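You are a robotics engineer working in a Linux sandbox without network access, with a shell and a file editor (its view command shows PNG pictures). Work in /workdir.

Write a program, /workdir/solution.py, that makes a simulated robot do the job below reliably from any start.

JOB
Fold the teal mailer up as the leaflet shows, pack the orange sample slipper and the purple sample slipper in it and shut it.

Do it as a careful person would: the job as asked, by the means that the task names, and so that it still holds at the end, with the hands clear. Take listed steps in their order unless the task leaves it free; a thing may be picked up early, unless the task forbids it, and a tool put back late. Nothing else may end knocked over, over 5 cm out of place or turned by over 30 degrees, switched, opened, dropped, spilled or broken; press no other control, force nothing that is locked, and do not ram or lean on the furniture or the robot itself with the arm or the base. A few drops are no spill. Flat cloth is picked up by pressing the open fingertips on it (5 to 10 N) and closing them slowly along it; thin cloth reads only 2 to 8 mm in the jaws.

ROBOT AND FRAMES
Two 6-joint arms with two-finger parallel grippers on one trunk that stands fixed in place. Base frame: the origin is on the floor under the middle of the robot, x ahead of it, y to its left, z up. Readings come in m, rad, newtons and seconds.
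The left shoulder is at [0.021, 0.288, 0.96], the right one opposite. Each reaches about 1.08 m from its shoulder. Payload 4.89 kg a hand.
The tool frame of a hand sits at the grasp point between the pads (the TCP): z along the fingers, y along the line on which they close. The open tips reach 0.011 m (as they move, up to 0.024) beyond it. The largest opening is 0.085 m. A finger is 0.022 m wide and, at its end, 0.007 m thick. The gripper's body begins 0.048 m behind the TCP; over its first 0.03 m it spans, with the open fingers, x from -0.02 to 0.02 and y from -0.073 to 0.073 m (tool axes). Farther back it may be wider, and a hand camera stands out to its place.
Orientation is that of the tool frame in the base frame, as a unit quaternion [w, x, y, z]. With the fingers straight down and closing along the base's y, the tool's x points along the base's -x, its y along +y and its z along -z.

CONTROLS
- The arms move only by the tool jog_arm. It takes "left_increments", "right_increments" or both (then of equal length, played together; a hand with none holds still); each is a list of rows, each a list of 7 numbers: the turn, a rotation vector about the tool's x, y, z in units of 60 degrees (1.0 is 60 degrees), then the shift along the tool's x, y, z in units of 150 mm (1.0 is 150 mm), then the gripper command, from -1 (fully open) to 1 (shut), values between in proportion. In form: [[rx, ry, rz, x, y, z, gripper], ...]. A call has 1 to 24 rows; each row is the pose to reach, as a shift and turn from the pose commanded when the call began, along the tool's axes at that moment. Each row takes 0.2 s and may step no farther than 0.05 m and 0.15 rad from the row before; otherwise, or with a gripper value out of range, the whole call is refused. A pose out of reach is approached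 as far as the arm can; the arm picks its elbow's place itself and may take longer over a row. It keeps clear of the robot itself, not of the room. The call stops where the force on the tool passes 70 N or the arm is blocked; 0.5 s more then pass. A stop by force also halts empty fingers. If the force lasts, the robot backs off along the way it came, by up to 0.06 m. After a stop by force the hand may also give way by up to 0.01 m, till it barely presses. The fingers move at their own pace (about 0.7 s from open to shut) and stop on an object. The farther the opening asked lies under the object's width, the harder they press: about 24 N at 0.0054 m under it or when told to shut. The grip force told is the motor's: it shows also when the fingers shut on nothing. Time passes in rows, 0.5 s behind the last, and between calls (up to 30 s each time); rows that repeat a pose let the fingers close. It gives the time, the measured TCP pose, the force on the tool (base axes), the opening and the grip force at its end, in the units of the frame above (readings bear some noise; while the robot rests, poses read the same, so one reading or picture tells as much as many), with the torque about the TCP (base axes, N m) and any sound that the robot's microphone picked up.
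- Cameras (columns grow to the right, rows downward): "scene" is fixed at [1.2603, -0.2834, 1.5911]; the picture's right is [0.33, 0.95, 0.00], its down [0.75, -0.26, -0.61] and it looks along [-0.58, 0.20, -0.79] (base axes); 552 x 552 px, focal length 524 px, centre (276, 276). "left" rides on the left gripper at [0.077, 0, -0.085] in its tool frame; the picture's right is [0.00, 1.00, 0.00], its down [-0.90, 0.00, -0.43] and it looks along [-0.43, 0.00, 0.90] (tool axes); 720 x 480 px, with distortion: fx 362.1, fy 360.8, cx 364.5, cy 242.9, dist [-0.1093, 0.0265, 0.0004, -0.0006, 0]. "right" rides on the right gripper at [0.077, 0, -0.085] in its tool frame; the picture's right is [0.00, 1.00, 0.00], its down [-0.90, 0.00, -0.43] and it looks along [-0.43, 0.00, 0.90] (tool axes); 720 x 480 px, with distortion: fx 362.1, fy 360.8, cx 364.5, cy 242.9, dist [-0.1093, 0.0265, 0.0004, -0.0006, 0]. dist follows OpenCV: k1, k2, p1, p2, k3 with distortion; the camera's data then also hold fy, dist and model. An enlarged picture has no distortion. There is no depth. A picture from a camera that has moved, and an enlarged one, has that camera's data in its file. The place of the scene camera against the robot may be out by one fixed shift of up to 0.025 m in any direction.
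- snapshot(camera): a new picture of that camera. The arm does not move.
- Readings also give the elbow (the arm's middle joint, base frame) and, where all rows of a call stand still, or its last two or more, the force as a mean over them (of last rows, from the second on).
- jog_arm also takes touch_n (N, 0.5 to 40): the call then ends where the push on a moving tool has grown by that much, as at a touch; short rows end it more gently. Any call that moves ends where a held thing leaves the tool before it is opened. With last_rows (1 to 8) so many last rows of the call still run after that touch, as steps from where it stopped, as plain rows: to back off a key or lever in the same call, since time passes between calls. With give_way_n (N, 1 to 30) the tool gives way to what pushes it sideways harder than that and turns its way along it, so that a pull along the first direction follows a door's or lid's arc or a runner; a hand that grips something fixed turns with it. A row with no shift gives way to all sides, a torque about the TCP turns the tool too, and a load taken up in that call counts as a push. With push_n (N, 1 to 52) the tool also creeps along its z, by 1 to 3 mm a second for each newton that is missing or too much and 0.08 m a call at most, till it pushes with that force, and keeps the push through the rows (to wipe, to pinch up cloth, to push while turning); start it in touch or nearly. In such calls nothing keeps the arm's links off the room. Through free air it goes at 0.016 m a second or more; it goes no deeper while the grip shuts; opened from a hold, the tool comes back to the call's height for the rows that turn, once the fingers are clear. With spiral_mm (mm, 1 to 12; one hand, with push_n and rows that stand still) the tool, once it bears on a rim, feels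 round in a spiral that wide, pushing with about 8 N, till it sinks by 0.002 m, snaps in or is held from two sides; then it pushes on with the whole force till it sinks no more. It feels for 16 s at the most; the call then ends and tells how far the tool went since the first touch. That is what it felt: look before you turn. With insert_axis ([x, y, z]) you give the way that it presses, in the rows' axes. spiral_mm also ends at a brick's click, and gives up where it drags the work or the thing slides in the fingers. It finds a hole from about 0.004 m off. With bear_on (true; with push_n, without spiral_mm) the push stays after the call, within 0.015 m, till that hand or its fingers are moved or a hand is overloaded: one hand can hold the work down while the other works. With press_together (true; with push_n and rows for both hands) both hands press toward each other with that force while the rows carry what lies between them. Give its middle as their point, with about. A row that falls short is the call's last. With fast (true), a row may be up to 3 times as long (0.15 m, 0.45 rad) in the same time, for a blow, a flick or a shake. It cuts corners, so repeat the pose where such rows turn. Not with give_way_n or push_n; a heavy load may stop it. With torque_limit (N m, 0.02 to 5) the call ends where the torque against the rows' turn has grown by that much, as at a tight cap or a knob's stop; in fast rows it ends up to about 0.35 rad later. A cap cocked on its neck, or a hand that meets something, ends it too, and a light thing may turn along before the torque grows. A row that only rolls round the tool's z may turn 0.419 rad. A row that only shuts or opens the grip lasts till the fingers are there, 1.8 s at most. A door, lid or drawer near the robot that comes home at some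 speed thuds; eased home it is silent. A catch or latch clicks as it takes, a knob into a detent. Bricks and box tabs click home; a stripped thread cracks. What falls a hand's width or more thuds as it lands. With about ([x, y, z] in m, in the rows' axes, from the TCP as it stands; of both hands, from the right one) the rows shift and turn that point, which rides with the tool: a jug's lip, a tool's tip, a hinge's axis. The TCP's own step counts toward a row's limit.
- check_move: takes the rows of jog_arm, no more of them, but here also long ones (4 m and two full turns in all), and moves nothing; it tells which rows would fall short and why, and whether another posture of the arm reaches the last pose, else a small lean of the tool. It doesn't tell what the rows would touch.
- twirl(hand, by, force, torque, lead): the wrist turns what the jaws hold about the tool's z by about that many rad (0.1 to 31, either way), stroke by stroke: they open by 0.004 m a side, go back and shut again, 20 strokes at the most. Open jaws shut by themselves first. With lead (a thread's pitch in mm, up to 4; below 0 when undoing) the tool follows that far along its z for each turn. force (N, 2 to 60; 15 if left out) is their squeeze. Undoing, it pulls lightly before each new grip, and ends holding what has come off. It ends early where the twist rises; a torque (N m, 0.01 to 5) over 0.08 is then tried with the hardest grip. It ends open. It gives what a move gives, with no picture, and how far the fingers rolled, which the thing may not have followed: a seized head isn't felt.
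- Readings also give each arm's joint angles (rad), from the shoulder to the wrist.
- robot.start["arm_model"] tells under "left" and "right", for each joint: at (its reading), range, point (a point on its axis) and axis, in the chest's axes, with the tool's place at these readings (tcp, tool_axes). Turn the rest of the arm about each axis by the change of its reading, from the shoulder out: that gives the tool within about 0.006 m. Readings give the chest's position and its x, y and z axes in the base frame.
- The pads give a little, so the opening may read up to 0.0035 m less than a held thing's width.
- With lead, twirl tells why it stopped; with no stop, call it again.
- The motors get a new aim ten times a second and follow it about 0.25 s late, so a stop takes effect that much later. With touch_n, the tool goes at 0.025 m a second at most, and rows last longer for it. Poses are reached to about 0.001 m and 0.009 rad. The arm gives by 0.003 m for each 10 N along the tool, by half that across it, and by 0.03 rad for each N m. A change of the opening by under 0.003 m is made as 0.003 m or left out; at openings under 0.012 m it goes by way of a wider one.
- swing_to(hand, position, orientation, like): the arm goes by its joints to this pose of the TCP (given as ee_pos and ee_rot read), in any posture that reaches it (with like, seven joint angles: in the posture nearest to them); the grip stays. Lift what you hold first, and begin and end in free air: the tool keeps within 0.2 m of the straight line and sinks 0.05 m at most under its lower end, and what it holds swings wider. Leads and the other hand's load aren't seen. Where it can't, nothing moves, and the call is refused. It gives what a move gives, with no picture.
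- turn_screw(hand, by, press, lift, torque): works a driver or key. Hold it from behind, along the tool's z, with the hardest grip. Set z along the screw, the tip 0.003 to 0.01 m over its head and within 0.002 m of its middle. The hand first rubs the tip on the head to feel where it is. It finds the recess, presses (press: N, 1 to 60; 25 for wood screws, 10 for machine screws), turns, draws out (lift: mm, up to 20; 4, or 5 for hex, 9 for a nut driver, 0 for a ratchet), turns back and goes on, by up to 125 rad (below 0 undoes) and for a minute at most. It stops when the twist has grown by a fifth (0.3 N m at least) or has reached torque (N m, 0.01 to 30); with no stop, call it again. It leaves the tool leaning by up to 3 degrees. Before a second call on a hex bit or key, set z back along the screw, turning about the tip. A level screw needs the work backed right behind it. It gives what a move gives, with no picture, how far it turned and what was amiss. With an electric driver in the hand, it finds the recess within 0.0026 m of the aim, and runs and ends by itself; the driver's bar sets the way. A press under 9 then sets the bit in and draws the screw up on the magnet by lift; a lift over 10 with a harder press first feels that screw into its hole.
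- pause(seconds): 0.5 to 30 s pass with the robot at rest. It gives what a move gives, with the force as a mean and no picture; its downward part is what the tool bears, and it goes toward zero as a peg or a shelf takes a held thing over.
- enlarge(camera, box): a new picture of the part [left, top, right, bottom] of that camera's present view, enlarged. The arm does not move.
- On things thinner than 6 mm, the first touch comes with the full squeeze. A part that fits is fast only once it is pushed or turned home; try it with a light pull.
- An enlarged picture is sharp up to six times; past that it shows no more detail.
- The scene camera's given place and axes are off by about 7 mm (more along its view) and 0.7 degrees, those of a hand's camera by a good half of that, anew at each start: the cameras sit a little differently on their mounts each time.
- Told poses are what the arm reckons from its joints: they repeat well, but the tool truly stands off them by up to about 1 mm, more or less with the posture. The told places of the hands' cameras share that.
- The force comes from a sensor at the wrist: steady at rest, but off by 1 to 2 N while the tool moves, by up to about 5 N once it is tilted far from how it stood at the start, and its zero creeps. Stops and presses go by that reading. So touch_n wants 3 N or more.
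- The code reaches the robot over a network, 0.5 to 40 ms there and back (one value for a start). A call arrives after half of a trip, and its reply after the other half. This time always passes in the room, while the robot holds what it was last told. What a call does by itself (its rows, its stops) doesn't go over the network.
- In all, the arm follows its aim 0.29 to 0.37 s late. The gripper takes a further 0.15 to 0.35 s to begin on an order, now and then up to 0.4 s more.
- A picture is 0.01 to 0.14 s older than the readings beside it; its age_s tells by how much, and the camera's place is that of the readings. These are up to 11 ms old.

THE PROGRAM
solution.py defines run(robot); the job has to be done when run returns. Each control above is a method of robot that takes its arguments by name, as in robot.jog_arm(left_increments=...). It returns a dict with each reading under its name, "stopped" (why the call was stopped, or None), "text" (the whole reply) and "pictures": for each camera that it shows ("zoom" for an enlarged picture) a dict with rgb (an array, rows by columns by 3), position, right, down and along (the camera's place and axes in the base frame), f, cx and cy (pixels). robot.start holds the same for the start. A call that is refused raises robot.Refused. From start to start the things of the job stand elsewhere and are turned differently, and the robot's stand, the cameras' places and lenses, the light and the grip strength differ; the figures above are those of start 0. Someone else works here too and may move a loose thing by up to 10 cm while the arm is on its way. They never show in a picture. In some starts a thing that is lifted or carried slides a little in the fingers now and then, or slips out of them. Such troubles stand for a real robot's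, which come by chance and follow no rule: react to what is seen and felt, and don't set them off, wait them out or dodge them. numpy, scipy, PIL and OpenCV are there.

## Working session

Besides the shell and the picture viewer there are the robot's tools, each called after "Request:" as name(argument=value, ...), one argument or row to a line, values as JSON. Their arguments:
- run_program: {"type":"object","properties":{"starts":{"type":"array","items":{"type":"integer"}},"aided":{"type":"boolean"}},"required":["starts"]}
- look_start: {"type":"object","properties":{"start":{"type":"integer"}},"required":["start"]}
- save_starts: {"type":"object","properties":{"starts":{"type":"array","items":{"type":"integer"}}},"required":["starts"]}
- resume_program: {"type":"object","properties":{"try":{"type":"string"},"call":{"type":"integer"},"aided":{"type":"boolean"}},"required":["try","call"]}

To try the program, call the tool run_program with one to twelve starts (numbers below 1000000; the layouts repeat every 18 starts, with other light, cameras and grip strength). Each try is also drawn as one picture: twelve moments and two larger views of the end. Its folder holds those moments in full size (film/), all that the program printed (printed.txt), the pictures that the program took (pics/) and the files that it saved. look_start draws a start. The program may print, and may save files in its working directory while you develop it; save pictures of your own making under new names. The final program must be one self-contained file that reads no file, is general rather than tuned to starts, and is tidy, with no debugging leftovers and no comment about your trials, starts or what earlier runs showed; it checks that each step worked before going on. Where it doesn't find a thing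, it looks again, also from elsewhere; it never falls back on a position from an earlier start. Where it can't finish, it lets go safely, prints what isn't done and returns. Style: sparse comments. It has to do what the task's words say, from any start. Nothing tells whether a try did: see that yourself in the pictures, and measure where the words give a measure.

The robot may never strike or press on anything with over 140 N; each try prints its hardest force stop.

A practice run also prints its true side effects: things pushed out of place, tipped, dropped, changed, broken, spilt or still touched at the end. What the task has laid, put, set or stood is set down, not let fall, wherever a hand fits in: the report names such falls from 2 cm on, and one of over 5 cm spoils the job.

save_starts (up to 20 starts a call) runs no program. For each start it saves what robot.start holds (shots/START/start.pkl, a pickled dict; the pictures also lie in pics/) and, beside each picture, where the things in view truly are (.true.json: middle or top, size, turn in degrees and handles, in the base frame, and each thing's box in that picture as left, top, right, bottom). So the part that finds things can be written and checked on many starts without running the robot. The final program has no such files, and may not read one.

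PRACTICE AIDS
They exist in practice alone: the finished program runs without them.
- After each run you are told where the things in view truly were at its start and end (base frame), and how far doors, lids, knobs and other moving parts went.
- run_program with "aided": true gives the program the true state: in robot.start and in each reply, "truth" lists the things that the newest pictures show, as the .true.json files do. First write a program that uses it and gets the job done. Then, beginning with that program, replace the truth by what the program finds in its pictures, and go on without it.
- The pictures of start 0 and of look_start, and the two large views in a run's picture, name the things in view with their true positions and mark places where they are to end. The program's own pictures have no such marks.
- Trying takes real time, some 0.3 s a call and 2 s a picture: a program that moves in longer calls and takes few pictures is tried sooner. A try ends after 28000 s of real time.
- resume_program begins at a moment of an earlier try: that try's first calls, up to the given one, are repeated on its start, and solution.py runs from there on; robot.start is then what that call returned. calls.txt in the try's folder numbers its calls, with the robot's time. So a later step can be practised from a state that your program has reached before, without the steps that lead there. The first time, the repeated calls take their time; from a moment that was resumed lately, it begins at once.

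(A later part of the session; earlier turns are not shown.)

```bash
cd /workdir; cat src/a_geometry.py src/c_paths.py
```

```text
"""Folds the teal mailer, packs both slippers in it and shuts it. Lengths are in mm, angles in degrees."""
import contextlib
import copy
import functools
import itertools
import re

import cv2
import numpy as np
from scipy.spatial.distance import cdist
from scipy.spatial.transform import Rotation

UP = np.array([0.0, 0.0, 1.0])
HANDS = ("left", "right")
OTHER = {"left": "right", "right": "left"}
SIGN = {"left": -1, "right": 1}
SLIPPERS = ("orange", "purple")


class Trouble(Exception):
    """A step did not go as it should."""


class NoWay(Trouble):
    """A hand cannot get to where it is wanted."""


def sin(a):
    return np.sin(np.radians(a))


def cos(a):
    return np.cos(np.radians(a))


def bearing(v):
    return np.degrees(np.arctan2(v[1], v[0]))


def wrap(a, period=360):
    return (a + period / 2) % period - period / 2


def length(v):
    return np.linalg.norm(v, axis=-1)


def unit(v):
    return v / np.maximum(length(v), 1e-9)[..., None]


def heading(a):
    return np.array([cos(a), sin(a), 0.0])


def turn(axis, a):
    return Rotation.from_rotvec(np.radians(a) * np.asarray(axis, float)).as_matrix()


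def frame(origin, axes=np.eye(3)):
    T = np.eye(4)
    T[:3, :3], T[:3, 3] = axes, origin
    return T


def apply(T, points):
    return np.asarray(points, float) @ T[:3, :3].T + T[:3, 3]


def placed(x, y, z, yaw):
    return frame([x, y, z], turn(UP, yaw))


def yaw_of(T):
    return bearing(T[:, 0])


def is_level(T):
    return T[2, 2] > 0.9999


def apart(A, B):
    """How far two frames differ, with each degree of yaw counted as 2 mm."""
    return length((A - B)[:3, 3]) + 2 * abs(wrap(yaw_of(A) - yaw_of(B)))


def grid(*axes):
    return np.stack(np.meshgrid(*axes, indexing="ij"), -1)


# The mailer's own frame: x along its long side, y towards the lid, z up from the table.
CARD = 3.0
HALF_X, HALF_Y = 100.5, 67.6
WALL, EAR_X, WING_X, TUCK_Y = 64.7, 97.3, 89.5, 264.0
LID_Y = HALF_Y + WALL
SIDE, STRIP, INNER = 65.1, 6.9, 62.2


def blank():
    """Each panel of the flat blank: its parent, a point on its crease, the way it extends, its outline."""
    def band(x, y0, y1):
        return [(-x, y0), (x, y0), (x, y1), (-x, y1)]

    corner = [(61.3 + 22 * cos(a), 300 + 22 * sin(a)) for a in (0, 30, 60, 90)]
    tuck = [(83.3, TUCK_Y)] + corner
    panels = {
        "base": (None, None, None, band(HALF_X, -HALF_Y, HALF_Y)),
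        "front": ("base", (0, -HALF_Y), 270, band(EAR_X, -LID_Y, -HALF_Y)),
        "back": ("base", (0, HALF_Y), 90, band(EAR_X, HALF_Y, LID_Y)),
        "lid": ("back", (0, LID_Y), 90, band(WING_X, LID_Y, TUCK_Y)),
        "tuck": ("lid", (0, TUCK_Y), 90, tuck + [(-x, y) for x, y in tuck[::-1]]),
    }
    ear = [(EAR_X, 70.5), (157, 70.5), (160.5, 74), (160.5, 114.5), (134, 128), (EAR_X, 130.5)]
    wing = [(WING_X, 135.5), (100, 137.5), (112, 146), (122, 156), (133, 171), (144, 191), (144, 237.5),
            (WING_X, 256.5)]
    a, b, c = HALF_X + SIDE, HALF_X + SIDE + STRIP, HALF_X + SIDE + STRIP + INNER
    for sx, s in ((1, "right"), (-1, "left")):
        for name, parent, crease, outline in (
                ("front ear", "front", EAR_X, [(x, -y) for x, y in ear]),
                ("back ear", "back", EAR_X, ear),
                ("wing", "lid", WING_X, wing),
                ("wall", "base", HALF_X, [(HALF_X, -69), (a, -69), (a, 69), (HALF_X, 69)]),
                ("strip", s + " wall", a, [(a, -64.7), (b, -64.7), (b, 64.7), (a, 64.7)]),
                ("inner", s + " strip", b, [(b, -64.5), (c, -61.5), (c, 61.5), (b, 64.5)])):
            panels[f"{s} {name}"] = (parent, (sx * crease, 0), 90 - 90 * sx, [(sx * x, y) for x, y in outline])
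    for name, (parent, crease, out, outline) in panels.items():
        outline = np.array(outline, float)
        if cv2.contourArea(outline.astype(np.float32), True) < 0:
            outline = outline[::-1]
        panels[name] = (parent, crease, out, outline)
    return panels


PANELS = blank()


def panel_frames(folds):
    """Where each panel of the flat blank goes when the creases stand at these angles."""
    frames = {}
    for name, (parent, crease, out, _) in PANELS.items():
        if parent is None:
            frames[name] = np.eye(4)
            continue
        R, pivot = turn(heading(out - 90), folds.get(name, 0)), np.r_[crease, CARD / 2]
        frames[name] = frames[parent] @ frame(pivot - R @ pivot, R)
    return frames


def outside(outline, xy):
    """How far points lie outside a convex, anticlockwise outline."""
    edge = np.roll(outline, -1, 0) - outline
    normal = unit(np.c_[edge[:, 1], -edge[:, 0]])
    return (xy @ normal.T - (normal * outline).sum(1)).max(-1)


def card_distance(points, frames, skip=()):
    nearest = np.full(points.shape[:-1], np.inf)
    for name, T in frames.items():
        if name not in skip:
            p = (points - T[:3, 3]) @ T[:3, :3]
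            along, across = outside(PANELS[name][3], p[..., :2]), np.abs(p[..., 2] - CARD / 2) - CARD / 2
            nearest = np.minimum(nearest, np.hypot(np.maximum(along, 0), np.maximum(across, 0)))
    return nearest


def card_outline(folds):
    """Points along the edges of all panels."""
    edges = {name: np.linspace(outline, np.roll(outline, 1, 0), 2, endpoint=False).reshape(-1, 2)
             for name, (*_, outline) in PANELS.items()}
    return np.vstack([apply(T, np.c_[edges[name], np.zeros(len(edges[name]))])
                      for name, T in panel_frames(folds).items()])


# A hand's pose is six numbers and the opening: the fingertips' middle, the lean of the hand's
# body from upright along x and y, and the bearing of its camera side.
def pose(tip, camera, lean=0, towards=0, width=0):
    return np.r_[tip, lean * cos(towards), lean * sin(towards), camera, width]


def moved(p, shift=(0, 0, 0), width=None):
    p = np.array(p, float)
    p[..., :3] += shift
    if width is not None:
        p[..., 6] = width
    return p


def carried(T, p):
    """The same poses with the frame T applied to them."""
    p = np.array(p, float)
    p[..., :3] = apply(T, p[..., :3])
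    if not is_level(T):
        return pose_from_axes(p[..., :3], T[:3, :3] @ tool_axes(p), p[..., 6])
    p[..., 3:5] = p[..., 3:5] @ T[:2, :2].T
    p[..., 5] += yaw_of(T)
    return p


def tool_axes(p):
    p = np.asarray(p, float)
    c, s, o = cos(p[..., 5]), sin(p[..., 5]), np.zeros(p.shape[:-1])
    upright = np.stack([np.stack([c, s, o], -1), np.stack([s, -c, o], -1), np.stack([o, o, o - 1], -1)], -1)
    lean = np.radians(np.stack([-p[..., 4], p[..., 3], o], -1))
    return Rotation.from_rotvec(lean.reshape(-1, 3)).as_matrix().reshape(upright.shape) @ upright


def backed(p, distance):
    return moved(p, -distance * tool_axes(p)[..., 2])


def pose_from_axes(tip, R, width):
    up, p = -R[..., 2], np.zeros((*tip.shape[:-1], 7))
    p[..., :3], p[..., 6] = tip, width
    p[..., 3:5] = unit(up[..., :2]) * np.degrees(np.arctan2(length(up[..., :2]), up[..., 2]))[..., None]
    p[..., 5] = -bearing((tool_axes(p) * R[..., :1]).sum(-2).T)
    return p


def finger_length(width):
    """How far the fingertips reach beyond the TCP; they swing forward as they close."""
    return np.sqrt(57.5 ** 2 - (width / 2 - 5.7) ** 2) - 33


def tcp_of(p):
    R = tool_axes(p)
    return p[..., :3] - R[..., 2] * finger_length(p[..., 6])[..., None], R


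def resample(path, step=8.0, degrees=4.0):
    path = np.asarray(path, float)
    out = [path[:1]]
    for a, b in zip(path[:-1], path[1:]):
        n = int(np.ceil(max(length(b[:3] - a[:3]) / step, length(b[3:6] - a[3:6]) / degrees, 1)))
        out.append(a + (b - a) * (np.arange(1, n + 1) / n)[:, None])
    return np.concatenate(out)


def hand_spheres(width):
    """Balls that cover a hand, in its tool frame: x, y, z, radius."""
    y, z, shut = width / 2, finger_length(width), 1 - width / 85
    knuckle = np.array([0, 62 - 7 * shut, -87 + 24 * shut, 10])
    elbow = np.array([0, y + 24, z - 51, 10])
    half = [elbow, knuckle, (elbow + knuckle) / 2, (0, 40, -80, 12)]
    for x in (-1, 1):
        half += [(7 * x, y + 3, z - 4, 4.3), (6 * x, y + 3.5, z - 11, 5.3), (4 * x, y + 6, z - 21, 8),
                 (4 * x, y + 6, z - 32, 8), (11 * x, y + 7, z - 44, 9), (11 * x, (y + 20) / 2, z / 2 - 61, 9)]
    half = np.array(half, float)
    body = [(0, 0, -96, 34), (0, 0, -122, 42), (0, 0, -150, 43), (0, 0, -178, 43), (0, 0, -208, 43),
            (0, 0, -242, 46), (0, 0, -270, 46), (80, 0, -100, 25), (52, 0, -112, 14), (-43, 0, -91, 19),
            (-43, 0, -112, 19)]
    return np.concatenate([half, half * [1, -1, 1, 1], body])


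class Arm:
    """Closed-form kinematics of one arm, elbow up."""

    def __init__(self, model, chest):
        p = np.array(model["point"]) * 1000
        across = np.array(model["axis"][1])
        self.base = chest + p[0]
        self.shoulder_side, self.elbow_side, self.wrist_side = (p[[1, 3, 5]] - p[0]) @ across
        flat = p - np.outer((p - p[0]) @ across, across)
        self.upper, self.fore = length(flat[3] - flat[1]), length(flat[4] - flat[3])
        self.link = np.array(model["axis"][5]) @ (p[6] - p[5]) * np.sign(model["axis"][0][2]) * -1
        self.hand = (np.array(model["tcp"]) * 1000 - p[5]) @ np.array(model["tool_axes"][2])
        self.load = np.zeros((0, 4))

    def solve(self, p):
        """The reach to spare, the wrist's roll and the balls that cover arm and hand at these poses."""
        p = np.atleast_2d(p)
        tcp, R = tcp_of(p)
        wrist = tcp - self.hand * R[..., 2]
        d = wrist - self.base
        a = np.arctan2(d[:, 1], d[:, 0]) - np.arcsin(np.clip(self.wrist_side / length(d[:, :2]), -1, 1))
        ahead, across = np.c_[np.cos(a), np.sin(a), 0 * a], np.c_[-np.sin(a), np.cos(a), 0 * a]
        link = unit(np.cross(R[..., 2], across))
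        corner = wrist - self.link * link
        f, h = ((corner - self.base) * ahead).sum(1), corner[:, 2] - self.base[2]
        span = np.hypot(f, h)
        rise = np.arctan2(h, f) + np.arccos(np.clip(
            (self.upper ** 2 + span ** 2 - self.fore ** 2) / (2 * self.upper * span), -1, 1))
        elbow = self.base + self.upper * (ahead * np.cos(rise)[:, None] + UP * np.sin(rise)[:, None])
        roll = np.degrees(np.arctan2((link * R[..., 1]).sum(1), -(link * R[..., 0]).sum(1)))
        shoulder, inner = across * self.shoulder_side, across * self.elbow_side
        end = corner - across * (self.wrist_side - self.elbow_side)
        links = [(self.base + shoulder * 1.1, elbow + shoulder * 1.1, 6, 62), (elbow + inner, end, 8, 52),
                 (end - shoulder * 0.1, corner, 3, 47), (corner - 15 * link, wrist, 3, 47),
                 (self.base + shoulder * 1.2, elbow + shoulder * 1.2, 2, 68)]
        balls = [np.c_[u + (v - u) * t, np.full(len(p), r)] for u, v, n, r in links for t in np.linspace(0, 1, n)]
        widths, index = np.unique(np.round(p[:, 6] / 3) * 3, return_inverse=True)
        hand = np.array([np.vstack([hand_spheres(min(w, 85)), self.load]) for w in widths])[index]
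        hand[..., :3] = tcp[:, None] + hand[..., :3] @ R.transpose(0, 2, 1)
        beside = hand[..., :3] - (self.base + shoulder * 1.1)[:, None]
        along = unit(elbow - self.base)[:, None]
        beside -= along * (beside * along).sum(-1, keepdims=True).clip(0, self.upper)
        spare = np.minimum.reduce([self.upper + self.fore - span, span - 165, length(d[:, :2]) - 228,
                                   (length(beside) - hand[..., 3]).min(1) - 104])
        return spare, roll, np.concatenate([hand, np.stack(balls, 1)], 1)
from b_motion import *


# The hands' paths, in the mailer's frame, for its right side; the left side's are their mirror images.
def mirrored(path, sx):
    path = np.array(path, float)
    if sx < 0:
        path[..., [0, 3]] *= -1
        path[..., 5] = 180 - path[..., 5]
    return path


def tip_radius(p, way):
    """How far the shut fingertips stand out from their middle in this direction."""
    R = tool_axes(p)
    return 11 * abs(way @ R[:, 0]) + 4.5 * abs(way @ R[:, 1])


def against(point, way, p):
    """The pose p, moved so that its fingertips touch a face at this point from the side that way points to."""
    return moved(p, point + way * tip_radius(p, way) - p[:3])


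class Edge:
    """A flap's free edge, where the fingers can take it along by friction. It may be slanted to the crease."""

    def __init__(self, panel, crease, out, reach, side, width, slant=0, lap=6.5):
        self.panel, self.pivot, self.reach, self.side, self.width = panel, np.r_[crease, 0.0], reach, side, width
        self.out, self.normal, self.slant, self.lap = heading(out), heading(out + slant), abs(slant), lap
        self.hand_over = np.degrees(np.array([0, lap + 1, lap + 2.5]) / reach)

    def state(self, folds):
        """The edge's angle over the table and its distance, seen from the crease."""
        middle = self.pivot + UP * CARD / 2
        d = apply(panel_frames(folds)[self.panel], middle + self.out * self.reach) - middle
        return bearing([d @ self.out, d[2]]), np.hypot(d @ self.out, d[2])

    def finger(self, angle, reach=None):
        """One finger picks the edge off the table. The hand then tips and turns until the other one laps it."""
        reach, span, facing = self.reach if reach is None else reach, self.width + 7, bearing(self.normal)
        lap, gap = (np.interp(angle, self.hand_over, values) for values in ((-0.7, self.lap, self.lap), (2, 2, -0.7)))
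        tilt, turned = np.degrees(np.arcsin([lap / span, gap / span])) - [0, self.slant * sin(angle) ** 2]
        p = pose(self.pivot + reach * (self.out * cos(angle) + UP * sin(angle)), facing - self.side * turned,
                 tilt, facing + self.side * 90, self.width)
        return moved(p, tool_axes(p) @ [11, self.side * span / 2, 0] - UP * lap
                     + self.normal * (CARD / 2 * sin(angle) + max(gap, 0)))

    def path(self, top):
        return np.array([self.finger(0, self.reach + 9)] + [self.finger(a) for a in (0, 10, top / 2, top)])


def front_edge(sx):
    return Edge("front", (sx * 18.5, -HALF_Y), 270, WALL, sx, 30)


def back_edge(sx):
    return Edge(HANDS[sx > 0] + " wing", (sx * 132, HALF_Y), 90, 241.7 - HALF_Y, -sx, 26, -sx * 19, 11)


def side_edge(sx):
    return Edge(HANDS[sx > 0] + " inner", (sx * HALF_X, -15), 90 - 90 * sx, SIDE + STRIP + INNER, -sx, 24)


LID_END = Edge("tuck", (0, HALF_Y), 90, 254.4, 0, 0)


def sweep_path(crease, out, reaches, laps, angles, leans, camera=None):
    """Pushes a flap over from behind, with the fingers lapping its free edge."""
    o, path = heading(out), []
    for a, lean, reach, lap in np.broadcast(angles, leans, reaches, laps):
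        along, behind = o * cos(a) + UP * sin(a), o * sin(a) - UP * cos(a)
        touch = reach * along - lap * (o * sin(lean) + UP * cos(lean) if a < 90 - lean else along)
        tip = np.r_[crease, CARD / 2] + CARD / 2 * behind + touch + 11 * (o * cos(lean) - UP * sin(lean))
        path.append(pose(tip, out if camera is None else camera, lean, out))


def front_path(angles):
    return sweep_path((30, -HALF_Y), 270, WALL, np.interp(angles, [10, 25], [6, 13]), angles,
                      np.interp(angles, [65, 125], [14, 10]))


def back_path(angles):
    """Pushes the lid up by its end, then slides down it to fold the back wall itself."""
    return sweep_path((15, HALF_Y), 90, np.interp(angles, [20, 60, 105, 135], [255, 258, 258, 70]),
                      np.interp(angles, [105, 135], [24, 20]), angles, np.interp(angles, [40, 90], [0, 15]))


def upright_path():
    return sweep_path((50, HALF_Y), 90, LID_END.reach, 20, np.linspace(59.5, 89.5, 7), 0, 270)


def ear_path(sy):
    """Swings an ear in and on flat against its wall. Behind the lid the hand leans round the wing."""
    stance = np.array([(-68, 20, 25, 335), (-51, 20, 25, 335), (-17, 26, 10, 340), (0, 31, 0, 335),
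                       (34, 30, -19, 330), (68, 20, -20, 330), (119, 6, -15, 310), (172, 5, -25, 310)]
                      if sy > 0 else [(-68, 5, -3, 270), (0, 7, -3, 270), (90, 10, -6, 270), (172, 5, 8, 270)])
    path = []
    for e in np.linspace(-68, 172, 20):
        along, behind = heading(-sy * e), heading(sy * (90 - e))
        point = [EAR_X, sy * HALF_Y, 23] + along * np.interp(e, [0, 60], [50, 45]) + behind * CARD / 2
        hand = [np.interp(e, stance[:, 0], column) for column in stance.T[1:]]
        path.append(against(point, behind, np.r_[0, 0, 0, hand, 0]))


def roll_path(curled=False):
    """One open hand raises the side wall and rolls it over; the outer finger keeps the wall upright."""
    def inner_finger(x, z, width=56, lean=0):
        return pose([x + width / 2 * cos(lean), 0, z - width / 2 * sin(lean)], 270, lean, 0, width)

    def arc(*stops):
        return [inner_finger(100 - 48 * cos(a) + 6 * sin(a), 70 + 48 * sin(a), *hand) for a, *hand in stops]

    if curled:
        path = [inner_finger(105, 77, 85, 35), inner_finger(48, 102, 85, 35)]
    else:
        path = [inner_finger(HALF_X + 12 + 134 * cos(a), 134 * sin(a) - 18.5) for a in np.arange(25, 91, 8.0)]
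        path += arc((75, 62, 6), (60, 70, 14), (45, 78, 24), (33, 78, 33))
    path += arc((24, 59, 35), (12, 57, 28), (0, 56, 20))
    path += [inner_finger(*p) for p in ((50, 60, 56, 12), (52, 46, 54, 4), (56, 32, 50), (61, 15, 45))]


def seating_path():
    """The inner finger keeps the tabs over their slots while the tipped hand's palm presses on the ridge."""
    return np.array([pose([x, 20, z], 270, 32, 270, 14) for x, z in ((98, 24), (103.5, 22), (103.5, -1))])


def wing_path():
    """Swings a wing in and on flat against the lid, pushing near the lid's crease so that the lid hardly gives."""
    stance = np.array([(-25, 5, 15, 260, 0), (0, 10, 20, 260, 0), (20, 15, 15, 255, 9), (40, 20, 10, 245, 8),
                       (70, 30, 0, 235, 3), (100, 33, -14, 235, 0), (130, 28, -20, 255, -5), (155, 20, -18, 260, -8),
                       (174, 15, -20, 260, -13)])
    path = []
    for w in np.linspace(-25, 174, 20):
        *hand, lid = [np.interp(w, stance[:, 0], column) for column in stance.T[1:]]
        T = panel_frames({"back": 90, "lid": lid, "right wing": w})["right wing"]
        path.append(against(apply(T, [WING_X + 33, LID_Y + 37, 0]), -T[:3, 2], np.r_[0, 0, 0, hand, 0]))


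def tuck_path(lid):
    """Buckles the tuck flap forward by pressing on its edge, then pushes it on by its face."""
    path = []
    for lid, tuck, squeeze in ((lid, 0, -8), (lid, 0, 3), (lid + 5, 5, 4), (6, 12, 5), (8, 25, 4), (10, 45, 2),
                               (12, 65, 1), (14, 77, 0), (20, 86, 0), (27, 95, 0), (33, 104, 0), (38, 110, 0)):
        T = panel_frames({"back": 90, "lid": lid, "tuck": tuck})["tuck"]
        p = pose([0, 0, 0], 270)
        path.append(moved(p, apply(T, [0, 322, 0]) + [0, 3, -squeeze] if lid + tuck < 90 else
                          apply(T, [0, 308, 0]) - [0, 11, 0]))


def shutting_path(first):
    """With one finger on the lid and one on the tuck flap, leads the flap in behind the front wall."""
    path, width, lean = [], 42, 30
    for lid, tuck in ((12, 45), (18, 55), (24, 68), (30, 82), (40, 96), (50, 108), (58, 114), (64, 114), (68, 113),
                      (72, 110)):
        lid = max(lid, min(first - 3, 54))
        T = panel_frames({"back": 90, "lid": lid, "tuck": tuck})["tuck"]
        reach = min(width * cos(lid - lean) / sin(tuck) - 1.5, 40)
        front = apply(T, [0, TUCK_Y + reach, 0])
        path.append(pose(front + width / 2 * np.array([0, cos(lean), sin(lean)]), 0, lean, 270, width))
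    for lid, width, lean in ((73, 60, 22), (76, 75, 10), (82, 80, 0), (90, 80, 0)):
        rear = apply(panel_frames({"back": 90, "lid": lid})["lid"], [0, TUCK_Y - 33, 0])
        path.append(pose(rear - width / 2 * np.array([0, cos(lean), sin(lean)]), 0, lean, 270, width))


WALL_TOP = pose([-35, -HALF_Y, 67.7], 270, 20, 180)
BACKSTOP = pose([-8, 71.2, 35], 180, 42, 115)
LID_TOP = pose([0, -55, 68], 270)
SHOVES = np.array([[66, 0, 16 + 9 * abs(sin(lean)), pitch, lean, camera, 0]
                   for lean in (0, -15, 15, -30, 30) for pitch in (-20, -30) for camera in (90, 270)])


def on_side(T):
    """1 or -1 for a slipper that lies on its side with the strap to its left or right, and else 0."""
    return -int(T[2, 1] / 0.85)


def footing(T):
    """The frame in which a slipper's grips are given: its own, or a level one under it if it lies on its side."""
    return placed(*apply(T, UP * 20) - UP * 27, yaw_of(T)) if on_side(T) else T


def brought(T, goal):
    return goal @ np.linalg.inv(footing(T)) @ T


@functools.cache
def slipper_grips(tilted, side):
    """Ways to take a slipper, with x towards the toe, and how much speaks against each.
    Only a grip along the strap fits into the mailer. One across the sole turns the slipper square by itself."""
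    grips, straps = [], [(17, 8, 64, 0)] + [(14, 0, 60, 12)] * tilted
    for lean, camera in itertools.product((-56, -48, -44, *range(-40, 41, 5), 44, 48, 56), (0, 180)):
        if side:
            grips += [[-20, -11 * side, 34, lean, roll * side, camera, 30, abs(lean) / 5 + abs(roll - 8) / 2]
                      for roll in (-4, 8, 20)]
            continue
        for z, pitch, width, cost in straps:
            grips.append([31, 0, z + 9 * abs(sin(lean)), pitch, lean, camera + 90, width, cost + abs(lean) / 10])
        sole = np.r_[0, 0, 3 + 11 * abs(sin(lean)), lean, 0, camera, 82]
        for (x, cost), twist in itertools.product(((-20, 4), (-42, 5), (25, 6)), (0, -18, 18, -24, 24)):
            if lean % 10 != 5 and (abs(twist) < 20 or abs(lean) >= 40):
                grips.append([*carried(placed(x, 0, 0, twist), sole), cost + abs(lean) / 10 + abs(twist) / 4])
    return np.array(grips)[:, :7], np.array(grips)[:, 7]
```

```bash
cd /workdir; cat src/b_motion.py src/j_job.py src/h_plan.py
```

```text
from a_geometry import *


SLIPPER_HALF = np.array([69.5, 27.5])
SOLE = np.array([(k * x, k * y * side, z) for side in (-1, 1) for k, z in ((0.96, 1), (1, 14)) for x, y in (
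    (-69, 5), (-65, 14), (-55, 21), (-40, 23), (28, 27), (50, 24), (60, 19), (66, 12), (69, 3))])
STRAP = np.array([(x, half * cos(a), 14 + rise * sin(a)) for x, half, rise in ((-8, 24, 0), (8, 26, 27), (54, 22, 10))
                  for a in range(0, 181, 20)])
LEAFLET_WIDTH, LEAFLET_HEIGHT, LEAFLET_SLOPE = 420.0, 265.0, 62.0
TABLE_WIDTH = 770.0


def slipper_gap(T, points):
    p = np.abs((points - T[:3, 3]) @ T[:3, :3] - [0, 0, 21]) - [*SLIPPER_HALF - 12, 9]
    return length(p.clip(0)) - 12


def gap_between(balls, others):
    balls, others = balls.reshape(-1, 4), others.reshape(-1, 4)
    return (cdist(balls[:, :3], others[:, :3]) - others[:, 3] - balls[:, 3:]).min()


class World:
    """What is known of the table and the things on it. The leaflet's frame lies under its front edge."""

    def __init__(self):
        self.box, self.folds = np.eye(4), dict.fromkeys(PANELS, 0.0)
        self.leaflet, self.corner, self.slippers = None, None, {}

    @property
    def table(self):
        return self.box[2, 3]

    def over_base(self, point, margin=0):
        return bool(outside(PANELS["base"][3], apply(np.linalg.inv(self.box), point)[:2]) < margin)

    def at_mailer(self, T):
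        """Whether a slipper in this place lies in the mailer or leans on it."""
        return self.over_base(T[:3, 3], 10 if is_level(T) else 80)

    def in_box(self, name):
        return apply(np.linalg.inv(self.box) @ self.slippers[name], np.vstack([SOLE, STRAP]))

    def packed(self, name):
        return (np.abs(self.in_box(name)) < [HALF_X + 3, HALF_Y + 12, WALL + 10]).all()

    def clear_of_lid(self, name):
        points = self.in_box(name)
        return np.abs(points[:, 0]).max() < WING_X + 4 and points[:, 1].min() > 4 - HALF_Y and points[:, 2].max() < WALL

    def move_box(self, box):
        for name in filter(self.packed, self.slippers):
            self.slippers[name] = box @ np.linalg.inv(self.box) @ self.slippers[name]
        self.box = box

    def room_distance(self, points):
        p = apply(np.linalg.inv(self.leaflet), points)
        face = p[..., 2] * cos(LEAFLET_SLOPE) - p[..., 1] * sin(LEAFLET_SLOPE)
        leaflet = np.hypot(np.maximum(np.maximum(face, p[..., 2] - LEAFLET_HEIGHT), -p[..., 1]).clip(0),
                           (np.abs(p[..., 0]) - LEAFLET_WIDTH / 2).clip(0))
        wall = TABLE_WIDTH + 20 - apply(np.linalg.inv(self.corner), points)[..., 1]
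        beam = np.hypot((points[..., 0] - 180).clip(0), (points[..., 2] - 810).clip(0))
        post = length(points[..., :2] - [20, 0]) - 35
        return np.minimum.reduce([leaflet, wall, beam, post])

    def slipper_distance(self, points, skip=()):
        return np.minimum.reduce([np.full(points.shape[:-1], 1e3)] + [
            slipper_gap(T, points) for name, T in self.slippers.items() if name not in skip])

    def things_distance(self, points, folds=None, skip=()):
        nearest = np.minimum(points[..., 2] - self.table, self.slipper_distance(points, skip))
        local = apply(np.linalg.inv(self.box), points)
        near = length(local - [0, 40, 0]) < 400
        if "box" not in skip:
            card = card_distance(local[near], panel_frames(folds or self.folds), skip)
            nearest[near] = np.minimum(nearest[near], card)
        return nearest

    def support(self, points):
        """How far points lie inside the table's free edges."""
        return apply(np.linalg.inv(self.corner), points)[..., :2].min(-1)


class Motion:
    """Moves the hands. Poses are given in the base frame."""

    def __init__(self, robot):
        self.robot, self.reading, self.world = robot, robot.start, World()
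        chest = np.array(robot.start["chest position"]) * 1000
        self.arms = {h: Arm(robot.start["arm_model"][h], chest) for h in HANDS}
        self.aim = {h: self.measured(h) for h in HANDS}
        self.random, self.clicks = np.random.default_rng(0), 0

    def call(self, name, **arguments):
        reply = getattr(self.robot, name)(**arguments)
        self.clicks += reply["text"].partition("heard")[2].count("click")
        if "left_ee_pos" in reply:
            self.reading = reply
        return reply

    def tool(self, h):
        w, x, y, z = self.reading[h + "_ee_rot"]
        return frame(np.array(self.reading[h + "_ee_pos"]) * 1000, Rotation.from_quat([x, y, z, w]).as_matrix())

    def width(self, h):
        return float(np.clip(self.reading[h + "_width"] * 1000, 0, 85))

    def holding(self, h):
        return self.width(h) > self.aim[h][6] + 0.8 and self.reading[h + "_grasp_force"] > 2.5

    def measured(self, h):
        T, width = self.tool(h), self.width(h)
        return pose_from_axes(T[:3, 3] + T[:3, 2] * finger_length(width), T[:3, :3], width)

    def force(self, h):
        return np.array(self.reading.get(h + "_mean force", self.reading[h + "_ft_force"]))

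    def rows(self, paths, step, degrees):
        """Cuts the hands' paths, which have as many poses each, into rows of like timing."""
        full = {}
        for h, path in paths.items():
            full[h] = np.vstack([self.aim[h], path])
            full[h][:, 5] = np.unwrap(full[h][:, 5], period=360)
        counts = 1
        for path in full.values():
            shift, turned = np.diff(tcp_of(path)[0], axis=0), np.diff(path[:, 3:6], axis=0)
            angle = length(turned[:, :2]) + np.abs(turned[:, 2])
            counts = np.maximum(counts, np.ceil(np.maximum(length(shift) / step, angle / degrees) - 1e-6))
        return {h: np.concatenate([a + (b - a) * (np.arange(1, n + 1) / n)[:, None]
                                   for a, b, n in zip(path[:-1], path[1:], counts)]) for h, path in full.items()}

    def play(self, paths, step=40, degrees=7.5, rest=0, loose=False, **options):
        """Runs the paths and tells whether a touch ended them. With loose, what slides out of the fingers may go."""
        rows = {h: np.vstack([r] + [r[-1]] * rest) for h, r in self.rows(paths, step, degrees).items()}
        count = len(rows[next(iter(rows))])
        for first in range(0, count, 24):
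            increments = {}
            for h in rows:
                part = rows[h][first:first + 24]
                (tcp, R), (tcp0, R0) = tcp_of(part), tcp_of(self.aim[h])
                increments[h + "_increments"] = np.c_[
                    Rotation.from_matrix(R0.T @ R).as_rotvec() / (np.pi / 3), (tcp - tcp0) @ R0 / 150,
                    np.clip(1 - 2 * part[:, 6] / 85, -1, 1)].tolist()
            reply = self.call("jog_arm", **increments, **options)
            self.aim.update({h: r[first:first + 24][-1] for h, r in rows.items()})
            why = reply["stopped"] or "out of reach" * ("out of reach" in reply["text"])
            if why:
                wanted = dict(self.aim)
                for h in HANDS:
                    self.adopt(h)
                if "as much as was asked" in why:
                    return True
                if "left the tool" not in why or not (loose or any(map(self.holding, rows))):
                    raise Trouble(f"a move was stopped ({why})")
                done = first + int(re.search(r"\d+", why)[0])
                remaining = {h: rows[h][min(done, count - 1):] if h in rows else wanted[h][None] for h in HANDS}
                return self.play(remaining, step, degrees, 0, loose and count > 1, **options)
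        return False

    def adopt(self, h):
        """Takes the place where the hand stands for the one that it was sent to."""
        p, width = self.measured(h), self.aim[h][6]
        self.aim[h] = moved(p, tool_axes(p)[:, 2] * (finger_length(width) - finger_length(p[6])), width)

    def go(self, h, *path, **options):
        return self.play({h: np.vstack(path)}, **options)

    def shift(self, h, by=(0, 0, 0), width=None, **options):
        return self.go(h, moved(self.aim[h], by, width), **options)

    def clearance(self, h, path, other=None, folds=None, skip=(), blunt=False):
        """For each pose: the least room left round the arm, in mm; negative if it cannot be taken."""
        spare, roll, balls = self.arms[h].solve(path)
        centres, radii = balls[..., :3], balls[..., 3]
        theirs = self.arms[OTHER[h]].solve(self.aim[OTHER[h]] if other is None else other)[2][0]
        arms = (cdist(centres.reshape(-1, 3), theirs[:, :3]) - theirs[:, 3]).min(1).reshape(radii.shape)
        room = self.world.room_distance(centres) - radii
        things = self.world.things_distance(centres, folds, skip) - radii
        if blunt:
            things[(radii < 8.5) & (centres[..., 2] < self.world.table + 30)] += 15
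        return np.minimum.reduce([room.min(1) - 10, things.min(1), (arms - radii).min(1) - 10, spare,
                                  (171 - np.abs(roll)) * 3])

    def ease(self, h, path, skip=()):
        """Like clearance, but without regard to the mailer and the other arm."""
        spare, roll, balls = self.arms[h].solve(path)
        centres = balls[..., :3]
        room = np.minimum(self.world.room_distance(centres) - 15, self.world.slipper_distance(centres, skip))
        return np.minimum.reduce([(room - balls[..., 3]).min(1), spare - 8, (166 - np.abs(roll)) * 3])

    def slack(self, h, way, margin, **options):
        """By how much a way keeps more than this margin of room round the arm. Less will do near its ends."""
        dense = resample(np.c_[way[:, :5], np.unwrap(way[:, 5], period=360), way[:, 6]], 12, 6)
        if np.abs(self.arms[h].solve(dense)[1]).max() > 174:
            return -np.inf
        gone, room = np.r_[0, np.cumsum(length(np.diff(dense[:, :6], axis=0)))], self.clearance(h, dense, **options)
        near_ends = np.minimum(room[0] + 0.15 * gone, room[-1] + 0.15 * (gone[-1] - gone)) - 3
        return (room - np.minimum(near_ends, margin)).min()

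    def route(self, h, goal, skip=(), margin=22):
        """Finds a way through free air: back out, cross over at some height, and go in."""
        start = self.aim[h]
        if self.clearance(h, goal, skip=skip)[0] < -6:
            raise NoWay(f"the {h} hand has no room at its goal")

        def legs(p, height, along_tool, out):
            way = -tool_axes(p)[:, 2] if along_tool else UP
            rise = max(self.world.table + height - p[2], 0)
            first = moved(p, way * min(rise / way[2], out))
            return [first, moved(first, UP * max(self.world.table + height - first[2], 0))]

        def candidates():
            for height in (0, 45, 100, 160, 230, 300):
                for a, b in ((0, 0), (1, 1), (0, 1), (1, 0))[:4 if height else 1]:
                    yield legs(start, height, a, 90), legs(goal, height, b, 90), None
            for _ in range(150):
                height, a, b = self.random.uniform(20, 330), *self.random.integers(0, 2, 2)
                first, last = (legs(p, height, k, self.random.uniform(20, 150)) for p, k in ((start, a), (goal, b)))
                for leg in (first, last):
                    leg[1] = moved(leg[1], np.r_[self.random.normal(0, 50, 2), 0])
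                yield first, last, np.r_[self.random.normal(0, 80, 2), self.random.uniform(0, 60)]
            for _ in range(100):
                stoop = np.r_[self.random.normal(0, 130, 2), -abs(goal[2] - start[2]) / 2]
                yield [start, start], [goal, goal], stoop

        best, near = (-np.inf, None), wrap(goal[5] - start[5])
        for first, last, detour in candidates():
            for turned in (near, near - 360 * np.sign(near)):
                tail = np.vstack([last[::-1], goal])
                tail[:, 5] = start[5] + turned
                middle = (first[1] + tail[0]) / 2
                if detour is not None:
                    middle = moved(middle, detour) * [1, 1, 1, 0.3, 0.3, 1, 1]
                way = resample(np.vstack([start, *first, middle, tail]), 1e9, 90)
                best = max(best, (self.slack(h, way, margin, skip=skip), way), key=lambda found: found[0])
            if best[0] >= 0:
                break
        if best[0] < -margin / 2:
            raise NoWay(f"no free way for the {h} hand")
        way = best[1]
        return way[np.r_[True, length(np.diff(way, axis=0)) > 1e-6]]

    def travel(self, h, goal, skip=()):
        self.go(h, self.route(h, goal, skip), rest=1)
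        if length(tcp_of(self.measured(h))[0] - tcp_of(self.aim[h])[0]) > 3:
            self.adopt(h)
            self.go(h, goal, step=10, rest=1)
from i_pack import *


FOLDS = ([(task, (h,)) for task in ("ears", "side", "wing") for h in HANDS]
         + [(task, HANDS) for task in ("lift back", "back", "stand", "shut")])
FRONT_UP = {"front": 90, "left front ear": -45, "right front ear": -45}


def swept(places, folds):
    """Balls that cover the mailer's edges in these places."""
    points = np.vstack([apply(B, card_outline(folds)) for B in places])
    return np.c_[points, np.full(len(points), 10)]


class Job(Packing):
    """Takes the leaflet's steps one by one, and looks after each move whether it has done what it should."""

    def __init__(self, robot):
        super().__init__(robot)
        self.todo, self.place, self.first_place, self.space = FOLDS, None, None, None

    def attempt(self, what, action):
        try:
            action()
            return True
        except (Trouble, self.robot.Refused) as trouble:
            print(f"{what}: {trouble}")
            self.come_free()
            return False

    def step(self, what, done, action, tries=5):
        for _ in range(tries):
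            if done():
                return True
            self.attempt(what, action)
            if not any(self.attempt("looking", self.look) for _ in range(3)):
                return False
        return done()

    def come_free(self):
        """Loosens both hands from what they touch and draws them back a little."""
        for h in self.highest_first():
            if self.aim[h][2] < self.world.table + 280:
                with contextlib.suppress(Trouble, self.robot.Refused):
                    if self.width(h) > 1.5:
                        self.shift(h, width=min(self.width(h) + 22, 85), rest=3, loose=True)
                    self.go(h, backed(np.r_[self.measured(h)[:3] + UP * 4, self.aim[h][3:]], 25), step=10, loose=True)
                    self.adopt(h)

    def far_slippers(self):
        return [name for name, T in self.world.slippers.items() if length(T[:2, 3]) > 780]

    def clear_away(self, balls, names=SLIPPERS, gap=-5):
        """Sets aside a slipper that lies among these balls, and tells whether there was one."""
        for name in names:
            room = slipper_gap(self.world.slippers[name], balls[:, :3]) - balls[:, 3]
            if room.min() < gap and not self.world.packed(name):
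                self.set_aside(name, np.vstack([balls, self.space]))
                return True
        return False

    def lay_out(self):
        """Decides where the front wall is folded and where all the rest."""
        self.place = self.working_place(FOLDS, self.far_slippers())
        self.first_place, (_, _, stops) = self.front_place(self.place, self.far_slippers())
        self.space = np.vstack([swept(between(self.world.box, self.first_place, 6), {}), swept(stops, FRONT_UP),
                                self.working_space(self.first_place, [("front", ("right",))]),
                                self.working_space(self.place, FOLDS)])

    def begin(self):
        """Makes room, slides the blank within reach or folds its front wall, whichever is next."""
        if self.place is None or apart(self.first_place, self.world.box) > 25:
            self.lay_out()
        if self.clear_away(self.space, sorted(set(SLIPPERS) - set(self.far_slippers())), 0):
            return
        if apart(self.first_place, self.world.box) > 25:
            self.drag(*self.way_to_drag(self.first_place), self.first_place)
        elif not self.clear_away(self.working_space(self.world.box, [("front", ("right",))])):
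            self.fold_front("right")

    def take_to(self, place):
        h, grip, stops = self.way_to_carry(self.world.box, place, SLIPPERS)[1]
        if not self.clear_away(swept(stops, self.world.folds), gap=-12):
            self.carry(h, grip, stops)

    def fold(self, task, hands, action):
        """Makes one fold, or first moves the mailer or a slipper if it cannot be made as they lie."""
        self.todo = [entry for entry in self.todo if entry != (task, hands)]
        self.space = np.vstack([self.working_space(self.world.box, self.todo + [(task, hands)]),
                                swept([self.world.box], self.world.folds)])
        ease, h = max((min(self.ease_of(task, h, [self.world.box])[0], 25), h) for h in hands)
        place = self.working_place([(task, hands)] * 6 + self.todo, SLIPPERS) if ease < 0 else self.world.box
        if apart(place, self.world.box) > 15:
            self.take_to(place)
        elif not self.clear_away(self.working_space(place, [(task, (h,))])):
            action(h)

    def raise_back(self):
        if LID_END.state(self.world.folds)[0] < 20:
            self.fold("lift back", HANDS, self.lift_back)
        else:
            self.fold("back", HANDS, self.fold_back)

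    def fold_side(self, h):
        folds = self.world.folds
        if min(folds["front"], folds["back"]) < 86 and folds[OTHER[h] + " wall"] < 10:
            self.attempt("standing the walls upright", lambda: self.stand_walls(h))
        super().fold_side(h)

    def pack_next(self):
        self.pack(next(name for name in SLIPPERS if not self.stowed(name)))

    def steps(self):
        world = self.world

        def folding(what, creases, angle, task, hands, action):
            return (what, lambda: min(world.folds[name] for name in creases) > angle,
                    lambda: self.fold(task, hands, action))

        yield "feeling for the table", lambda: self.calibration is None, self.feel_table
        yield "folding the front wall", lambda: world.folds["front"] > 84, self.begin, 11
        yield "turning the mailer", lambda: apart(self.place, world.box) < 25, lambda: self.take_to(self.place)
        yield "folding the back wall", lambda: world.folds["back"] > 85, self.raise_back, 8
        for h in HANDS:
            ears = [h + " front ear", h + " back ear"]
            yield folding(f"folding the {h} ears", ears, 78, "ears", (h,), self.fold_ears)
        yield folding("standing the walls upright", ["front", "back"], 85, "stand", HANDS, self.stand_walls)
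        for h in HANDS:
            side = [h + " wall", h + " strip", h + " inner"]
            yield folding(f"folding the {h} side", side, 80, "side", (h,), self.fold_side)
        yield "packing the slippers", lambda: all(map(self.stowed, SLIPPERS)), self.pack_next, 16
        for h in HANDS:
            yield folding(f"folding the {h} wing", [h + " wing"], 83, "wing", (h,), self.fold_wing)
        yield folding("shutting the lid", ["lid"], 85, "shut", HANDS, self.shut_lid)

    def work(self):
        """Does the job and gives the steps that are left undone."""
        steps = list(self.steps())
        if any(self.attempt("finding the things", lambda: self.survey(lookout)) for lookout in LOOKOUTS):
            while steps and self.step(*steps[0]):
                steps.pop(0)
        return [what for what, *_ in steps]


def run(robot):
    undone = Job(robot).work()
    print("Not done: " + ", ".join(undone) if undone else "The mailer is folded, packed and shut.")
from g_steps import *


BULGES = sorted(grid(*[(-1, -0.5, 0, 0.5, 1)] * 2).reshape(-1, 2), key=length)


def between(A, B, count=14, bulge=(0, 0), pace=1.0, long_turn=False):
    """Places on the way from A to B, with the way bent by the bulge and the turn made early or late."""
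    turned = wrap(yaw_of(B) - yaw_of(A))
    turned -= 360 * np.sign(turned) * long_turn
    return [placed(*(A[:3, 3] + (B - A)[:3, 3] * s + np.r_[bulge, 0] * sin(180 * s)), yaw_of(A) + turned * s ** pace)
            for s in np.linspace(0, 1, count)]


def tasks():
    """For each fold: poses of the working hand, taken to be the right one, and a pose of the holding hand."""
    middle = pose([-20, -10, 5], 225, 15, 180)
    aside = pose([-152, -15, 8], 225, 25, 180)
    return {
        "front": (np.vstack([front_edge(1).path(55)[::2], front_path([12, 60, 170])]), pose([0, 28, 5], 135, 22, 90)),
        "lift back": (back_edge(1).path(85)[::2], moved(middle, [50, 0, 0])),
        "back": (back_path([32, 70, 110, 170]), aside),
        "ears": (np.vstack([ear_path(1)[[0, 3, 5, 8, 12, 19]], ear_path(-1)[::6]]), middle),
        "stand": (upright_path()[::6], aside),
        "side": (side_work()[::4], middle),
        "wing": (wing_path()[::6], WALL_TOP),
        "shut": (np.vstack([tuck_path(0)[::11], shutting_path(0)[[0, 2, 4, 9, 13]]]), BACKSTOP),
    }


class Planning(Folding):
    """Chooses where on the table the work is done, and by which hand."""

    TASKS = tasks()

    def ease_of(self, task, h, places):
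        eases, balls = [], []
        for hand, path in zip((h, OTHER[h]), self.TASKS[task]):
            poses = np.vstack([carried(B, mirrored(path, SIGN[h])) for B in places])
            eases.append(self.ease(hand, poses, SLIPPERS).reshape(len(places), -1).min(1))
            balls.append(self.arms[hand].solve(poses)[2].reshape(len(places), -1, 4))
        gaps = [gap_between(*pair) + {"shut": -5, "wing": 12}.get(task, 45) for pair in zip(*balls)]
        return np.minimum.reduce(eases + [gaps, self.world.support(poses[:, :3]) - 25])

    def lie_of(self, places, folds, avoid=()):
        """How much room the mailer has in each of these places, and how well its base lies on the table."""
        outline, base = card_outline(folds), np.c_[PANELS["base"][3], np.zeros(4)]
        points = np.array([apply(B, outline) for B in places])
        others = [name for name in SLIPPERS if name not in avoid]
        room = np.minimum(self.world.room_distance(points) - 15, self.world.slipper_distance(points, others))
        return room.min(1), self.world.support(np.array([apply(B, base) for B in places])).min(1)

    def discomfort(self, places, todo, start):
        """Adds up how far each of these folds, made by the better of its hands, falls short of easy."""
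        total = np.array(start, float)
        for task, hands in todo:
            k = np.flatnonzero(total < total.min() + 120)
            ease = np.max([self.ease_of(task, h, [places[i] for i in k]) for h in hands], 0)
            total[np.setdiff1d(np.arange(len(total)), k)] = np.inf
            total[k] += (22 - ease).clip(0) ** 2 / 25
        return total

    def working_place(self, todo, avoid):
        folds = {**self.world.folds, "front": 90}
        places = [placed(*apply(self.world.corner, [u, v, 0])[:2], self.world.table, yaw)
                  for u in range(150, 421, 25) for v in range(120, 421, 25) for yaw in range(-130, -59, 10)]
        room, support = self.lie_of(places, folds, avoid)
        places = [B for B, r, s in zip(places, room, support) if r > 15 and s > 15]
        if not places:
            raise Trouble("there is no free place on the table to work in")
        awkward = [length(B[:2, 3] - [520, 0]) / 25 + abs(wrap(yaw_of(B) + 90 - bearing(B[:2, 3]) / 2)) / 4
                   for B in places]
        return places[np.argmin(self.discomfort(places, todo, awkward))]

    def way_to_carry(self, start, goal, avoid):
        """The hand, its grip on the front wall and the places through which it takes the mailer."""
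        folds, best = {**self.world.folds, "front": 90}, (-np.inf,)
        ends = [np.minimum(found.min(), cap) for found, cap in zip(self.lie_of([start, goal], folds, avoid), (12, 0))]
        for stops in (between(start, goal, 14, 100 * bulge, pace) for bulge in BULGES for pace in (1, 0.7, 1.5)):
            lie = min(found.min() - end for found, end in zip(self.lie_of(stops, folds, avoid), ends))
            if lie > best[0]:
                for h in HANDS:
                    for grip in (pose([0, -HALF_Y, 36], camera) for camera in (0, 180)):
                        ease = self.ease(h, [carried(B, grip) for B in stops], SLIPPERS).min() - 10
                        best = max(best, (min(lie, ease), ease, h, grip, stops), key=lambda found: found[:2])
            if best[0] > -1:
                break
        return best[0], best[2:]

    def front_place(self, goal, avoid):
        """Where the blank has to be slid for the front wall's fold, and the way on from there."""
        box, shifts = self.world.box, grid(np.arange(-330, 61, 30), np.arange(-300, 391, 30), [0]).reshape(-1, 3)
        places = [frame(shift) @ box for shift in shifts]
        room, support = self.lie_of(places, self.world.folds, avoid)
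        least = min(self.lie_of([box], self.world.folds, avoid)[0][0], 12) - 1
        places = [B for B, r, s in zip(places, room, support) if r > least and s > -15]
        score = np.minimum(self.ease_of("front", "right", places), 20) - [length((B - box)[:3, 3]) / 30 for B in places]
        best = (-np.inf,)
        for i in np.argsort(-score)[:15]:
            if score[i] <= best[0]:
                break
            sliding = self.lie_of(between(box, places[i], 8), self.world.folds, avoid)[0].min() - least
            carrying, way = self.way_to_carry(places[i], goal, avoid)
            best = max(best, (score[i] + min(sliding, carrying + 1, 0), places[i], way), key=lambda found: found[0])
        return best[1:]

    def way_to_drag(self, goal):
        fingers = [(h, pose([0, 58, CARD], camera)) for h in HANDS for camera in range(0, 360, 90)]
        stops = between(self.world.box, goal, 5)
        return max(fingers, key=lambda f: self.ease(f[0], [carried(B, f[1]) for B in stops]).min())

    def working_space(self, place, todo):
        """Balls that cover the hands at work on a mailer in this place."""
        balls = [self.arms[hand].solve(carried(place, mirrored(path, SIGN[h])))[2].reshape(-1, 4)
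                 for task, hands in todo for h in hands for hand, path in zip((h, OTHER[h]), self.TASKS[task])]
        return np.vstack(balls)

    def free_places(self, name, balls):
        """Places for a slipper clear of these balls, the other things and the table's edges; roomy, near ones first."""
        world = self.world
        rim = grid(np.linspace(-1, 1, 5), (-1, 1), [0]).reshape(-1, 3) * [*SLIPPER_HALF, 0]
        balls = balls[balls[:, 2] - balls[:, 3] < world.table + 80]
        places = [world.corner @ placed(u, v, world.table - world.corner[2, 3], yaw)
                  for u in range(50, 720, 30) for v in range(50, 720, 30) for yaw in range(0, 180, 45)]
        places = [T for T in places if min(length((T[:3, 3] - arm.base)[:2]) for arm in self.arms.values()) < 800]
        points = np.array([apply(T, rim) for T in places])
        room = np.minimum.reduce([[(slipper_gap(T, balls[:, :3]) - balls[:, 3]).min() - 10 for T in places],
                                  world.support(points).min(1) - 5, world.room_distance(points).min(1) - 25,
                                  world.slipper_distance(points, (name,)).min(1) - 30]).clip(None, 12)
        order = np.lexsort((length(points.mean(1) - world.slippers[name][:3, 3]).round(), -(room // 4)))
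        return [places[i] for i in order if room[i] >= min(room.max() - 3, -4)]
```

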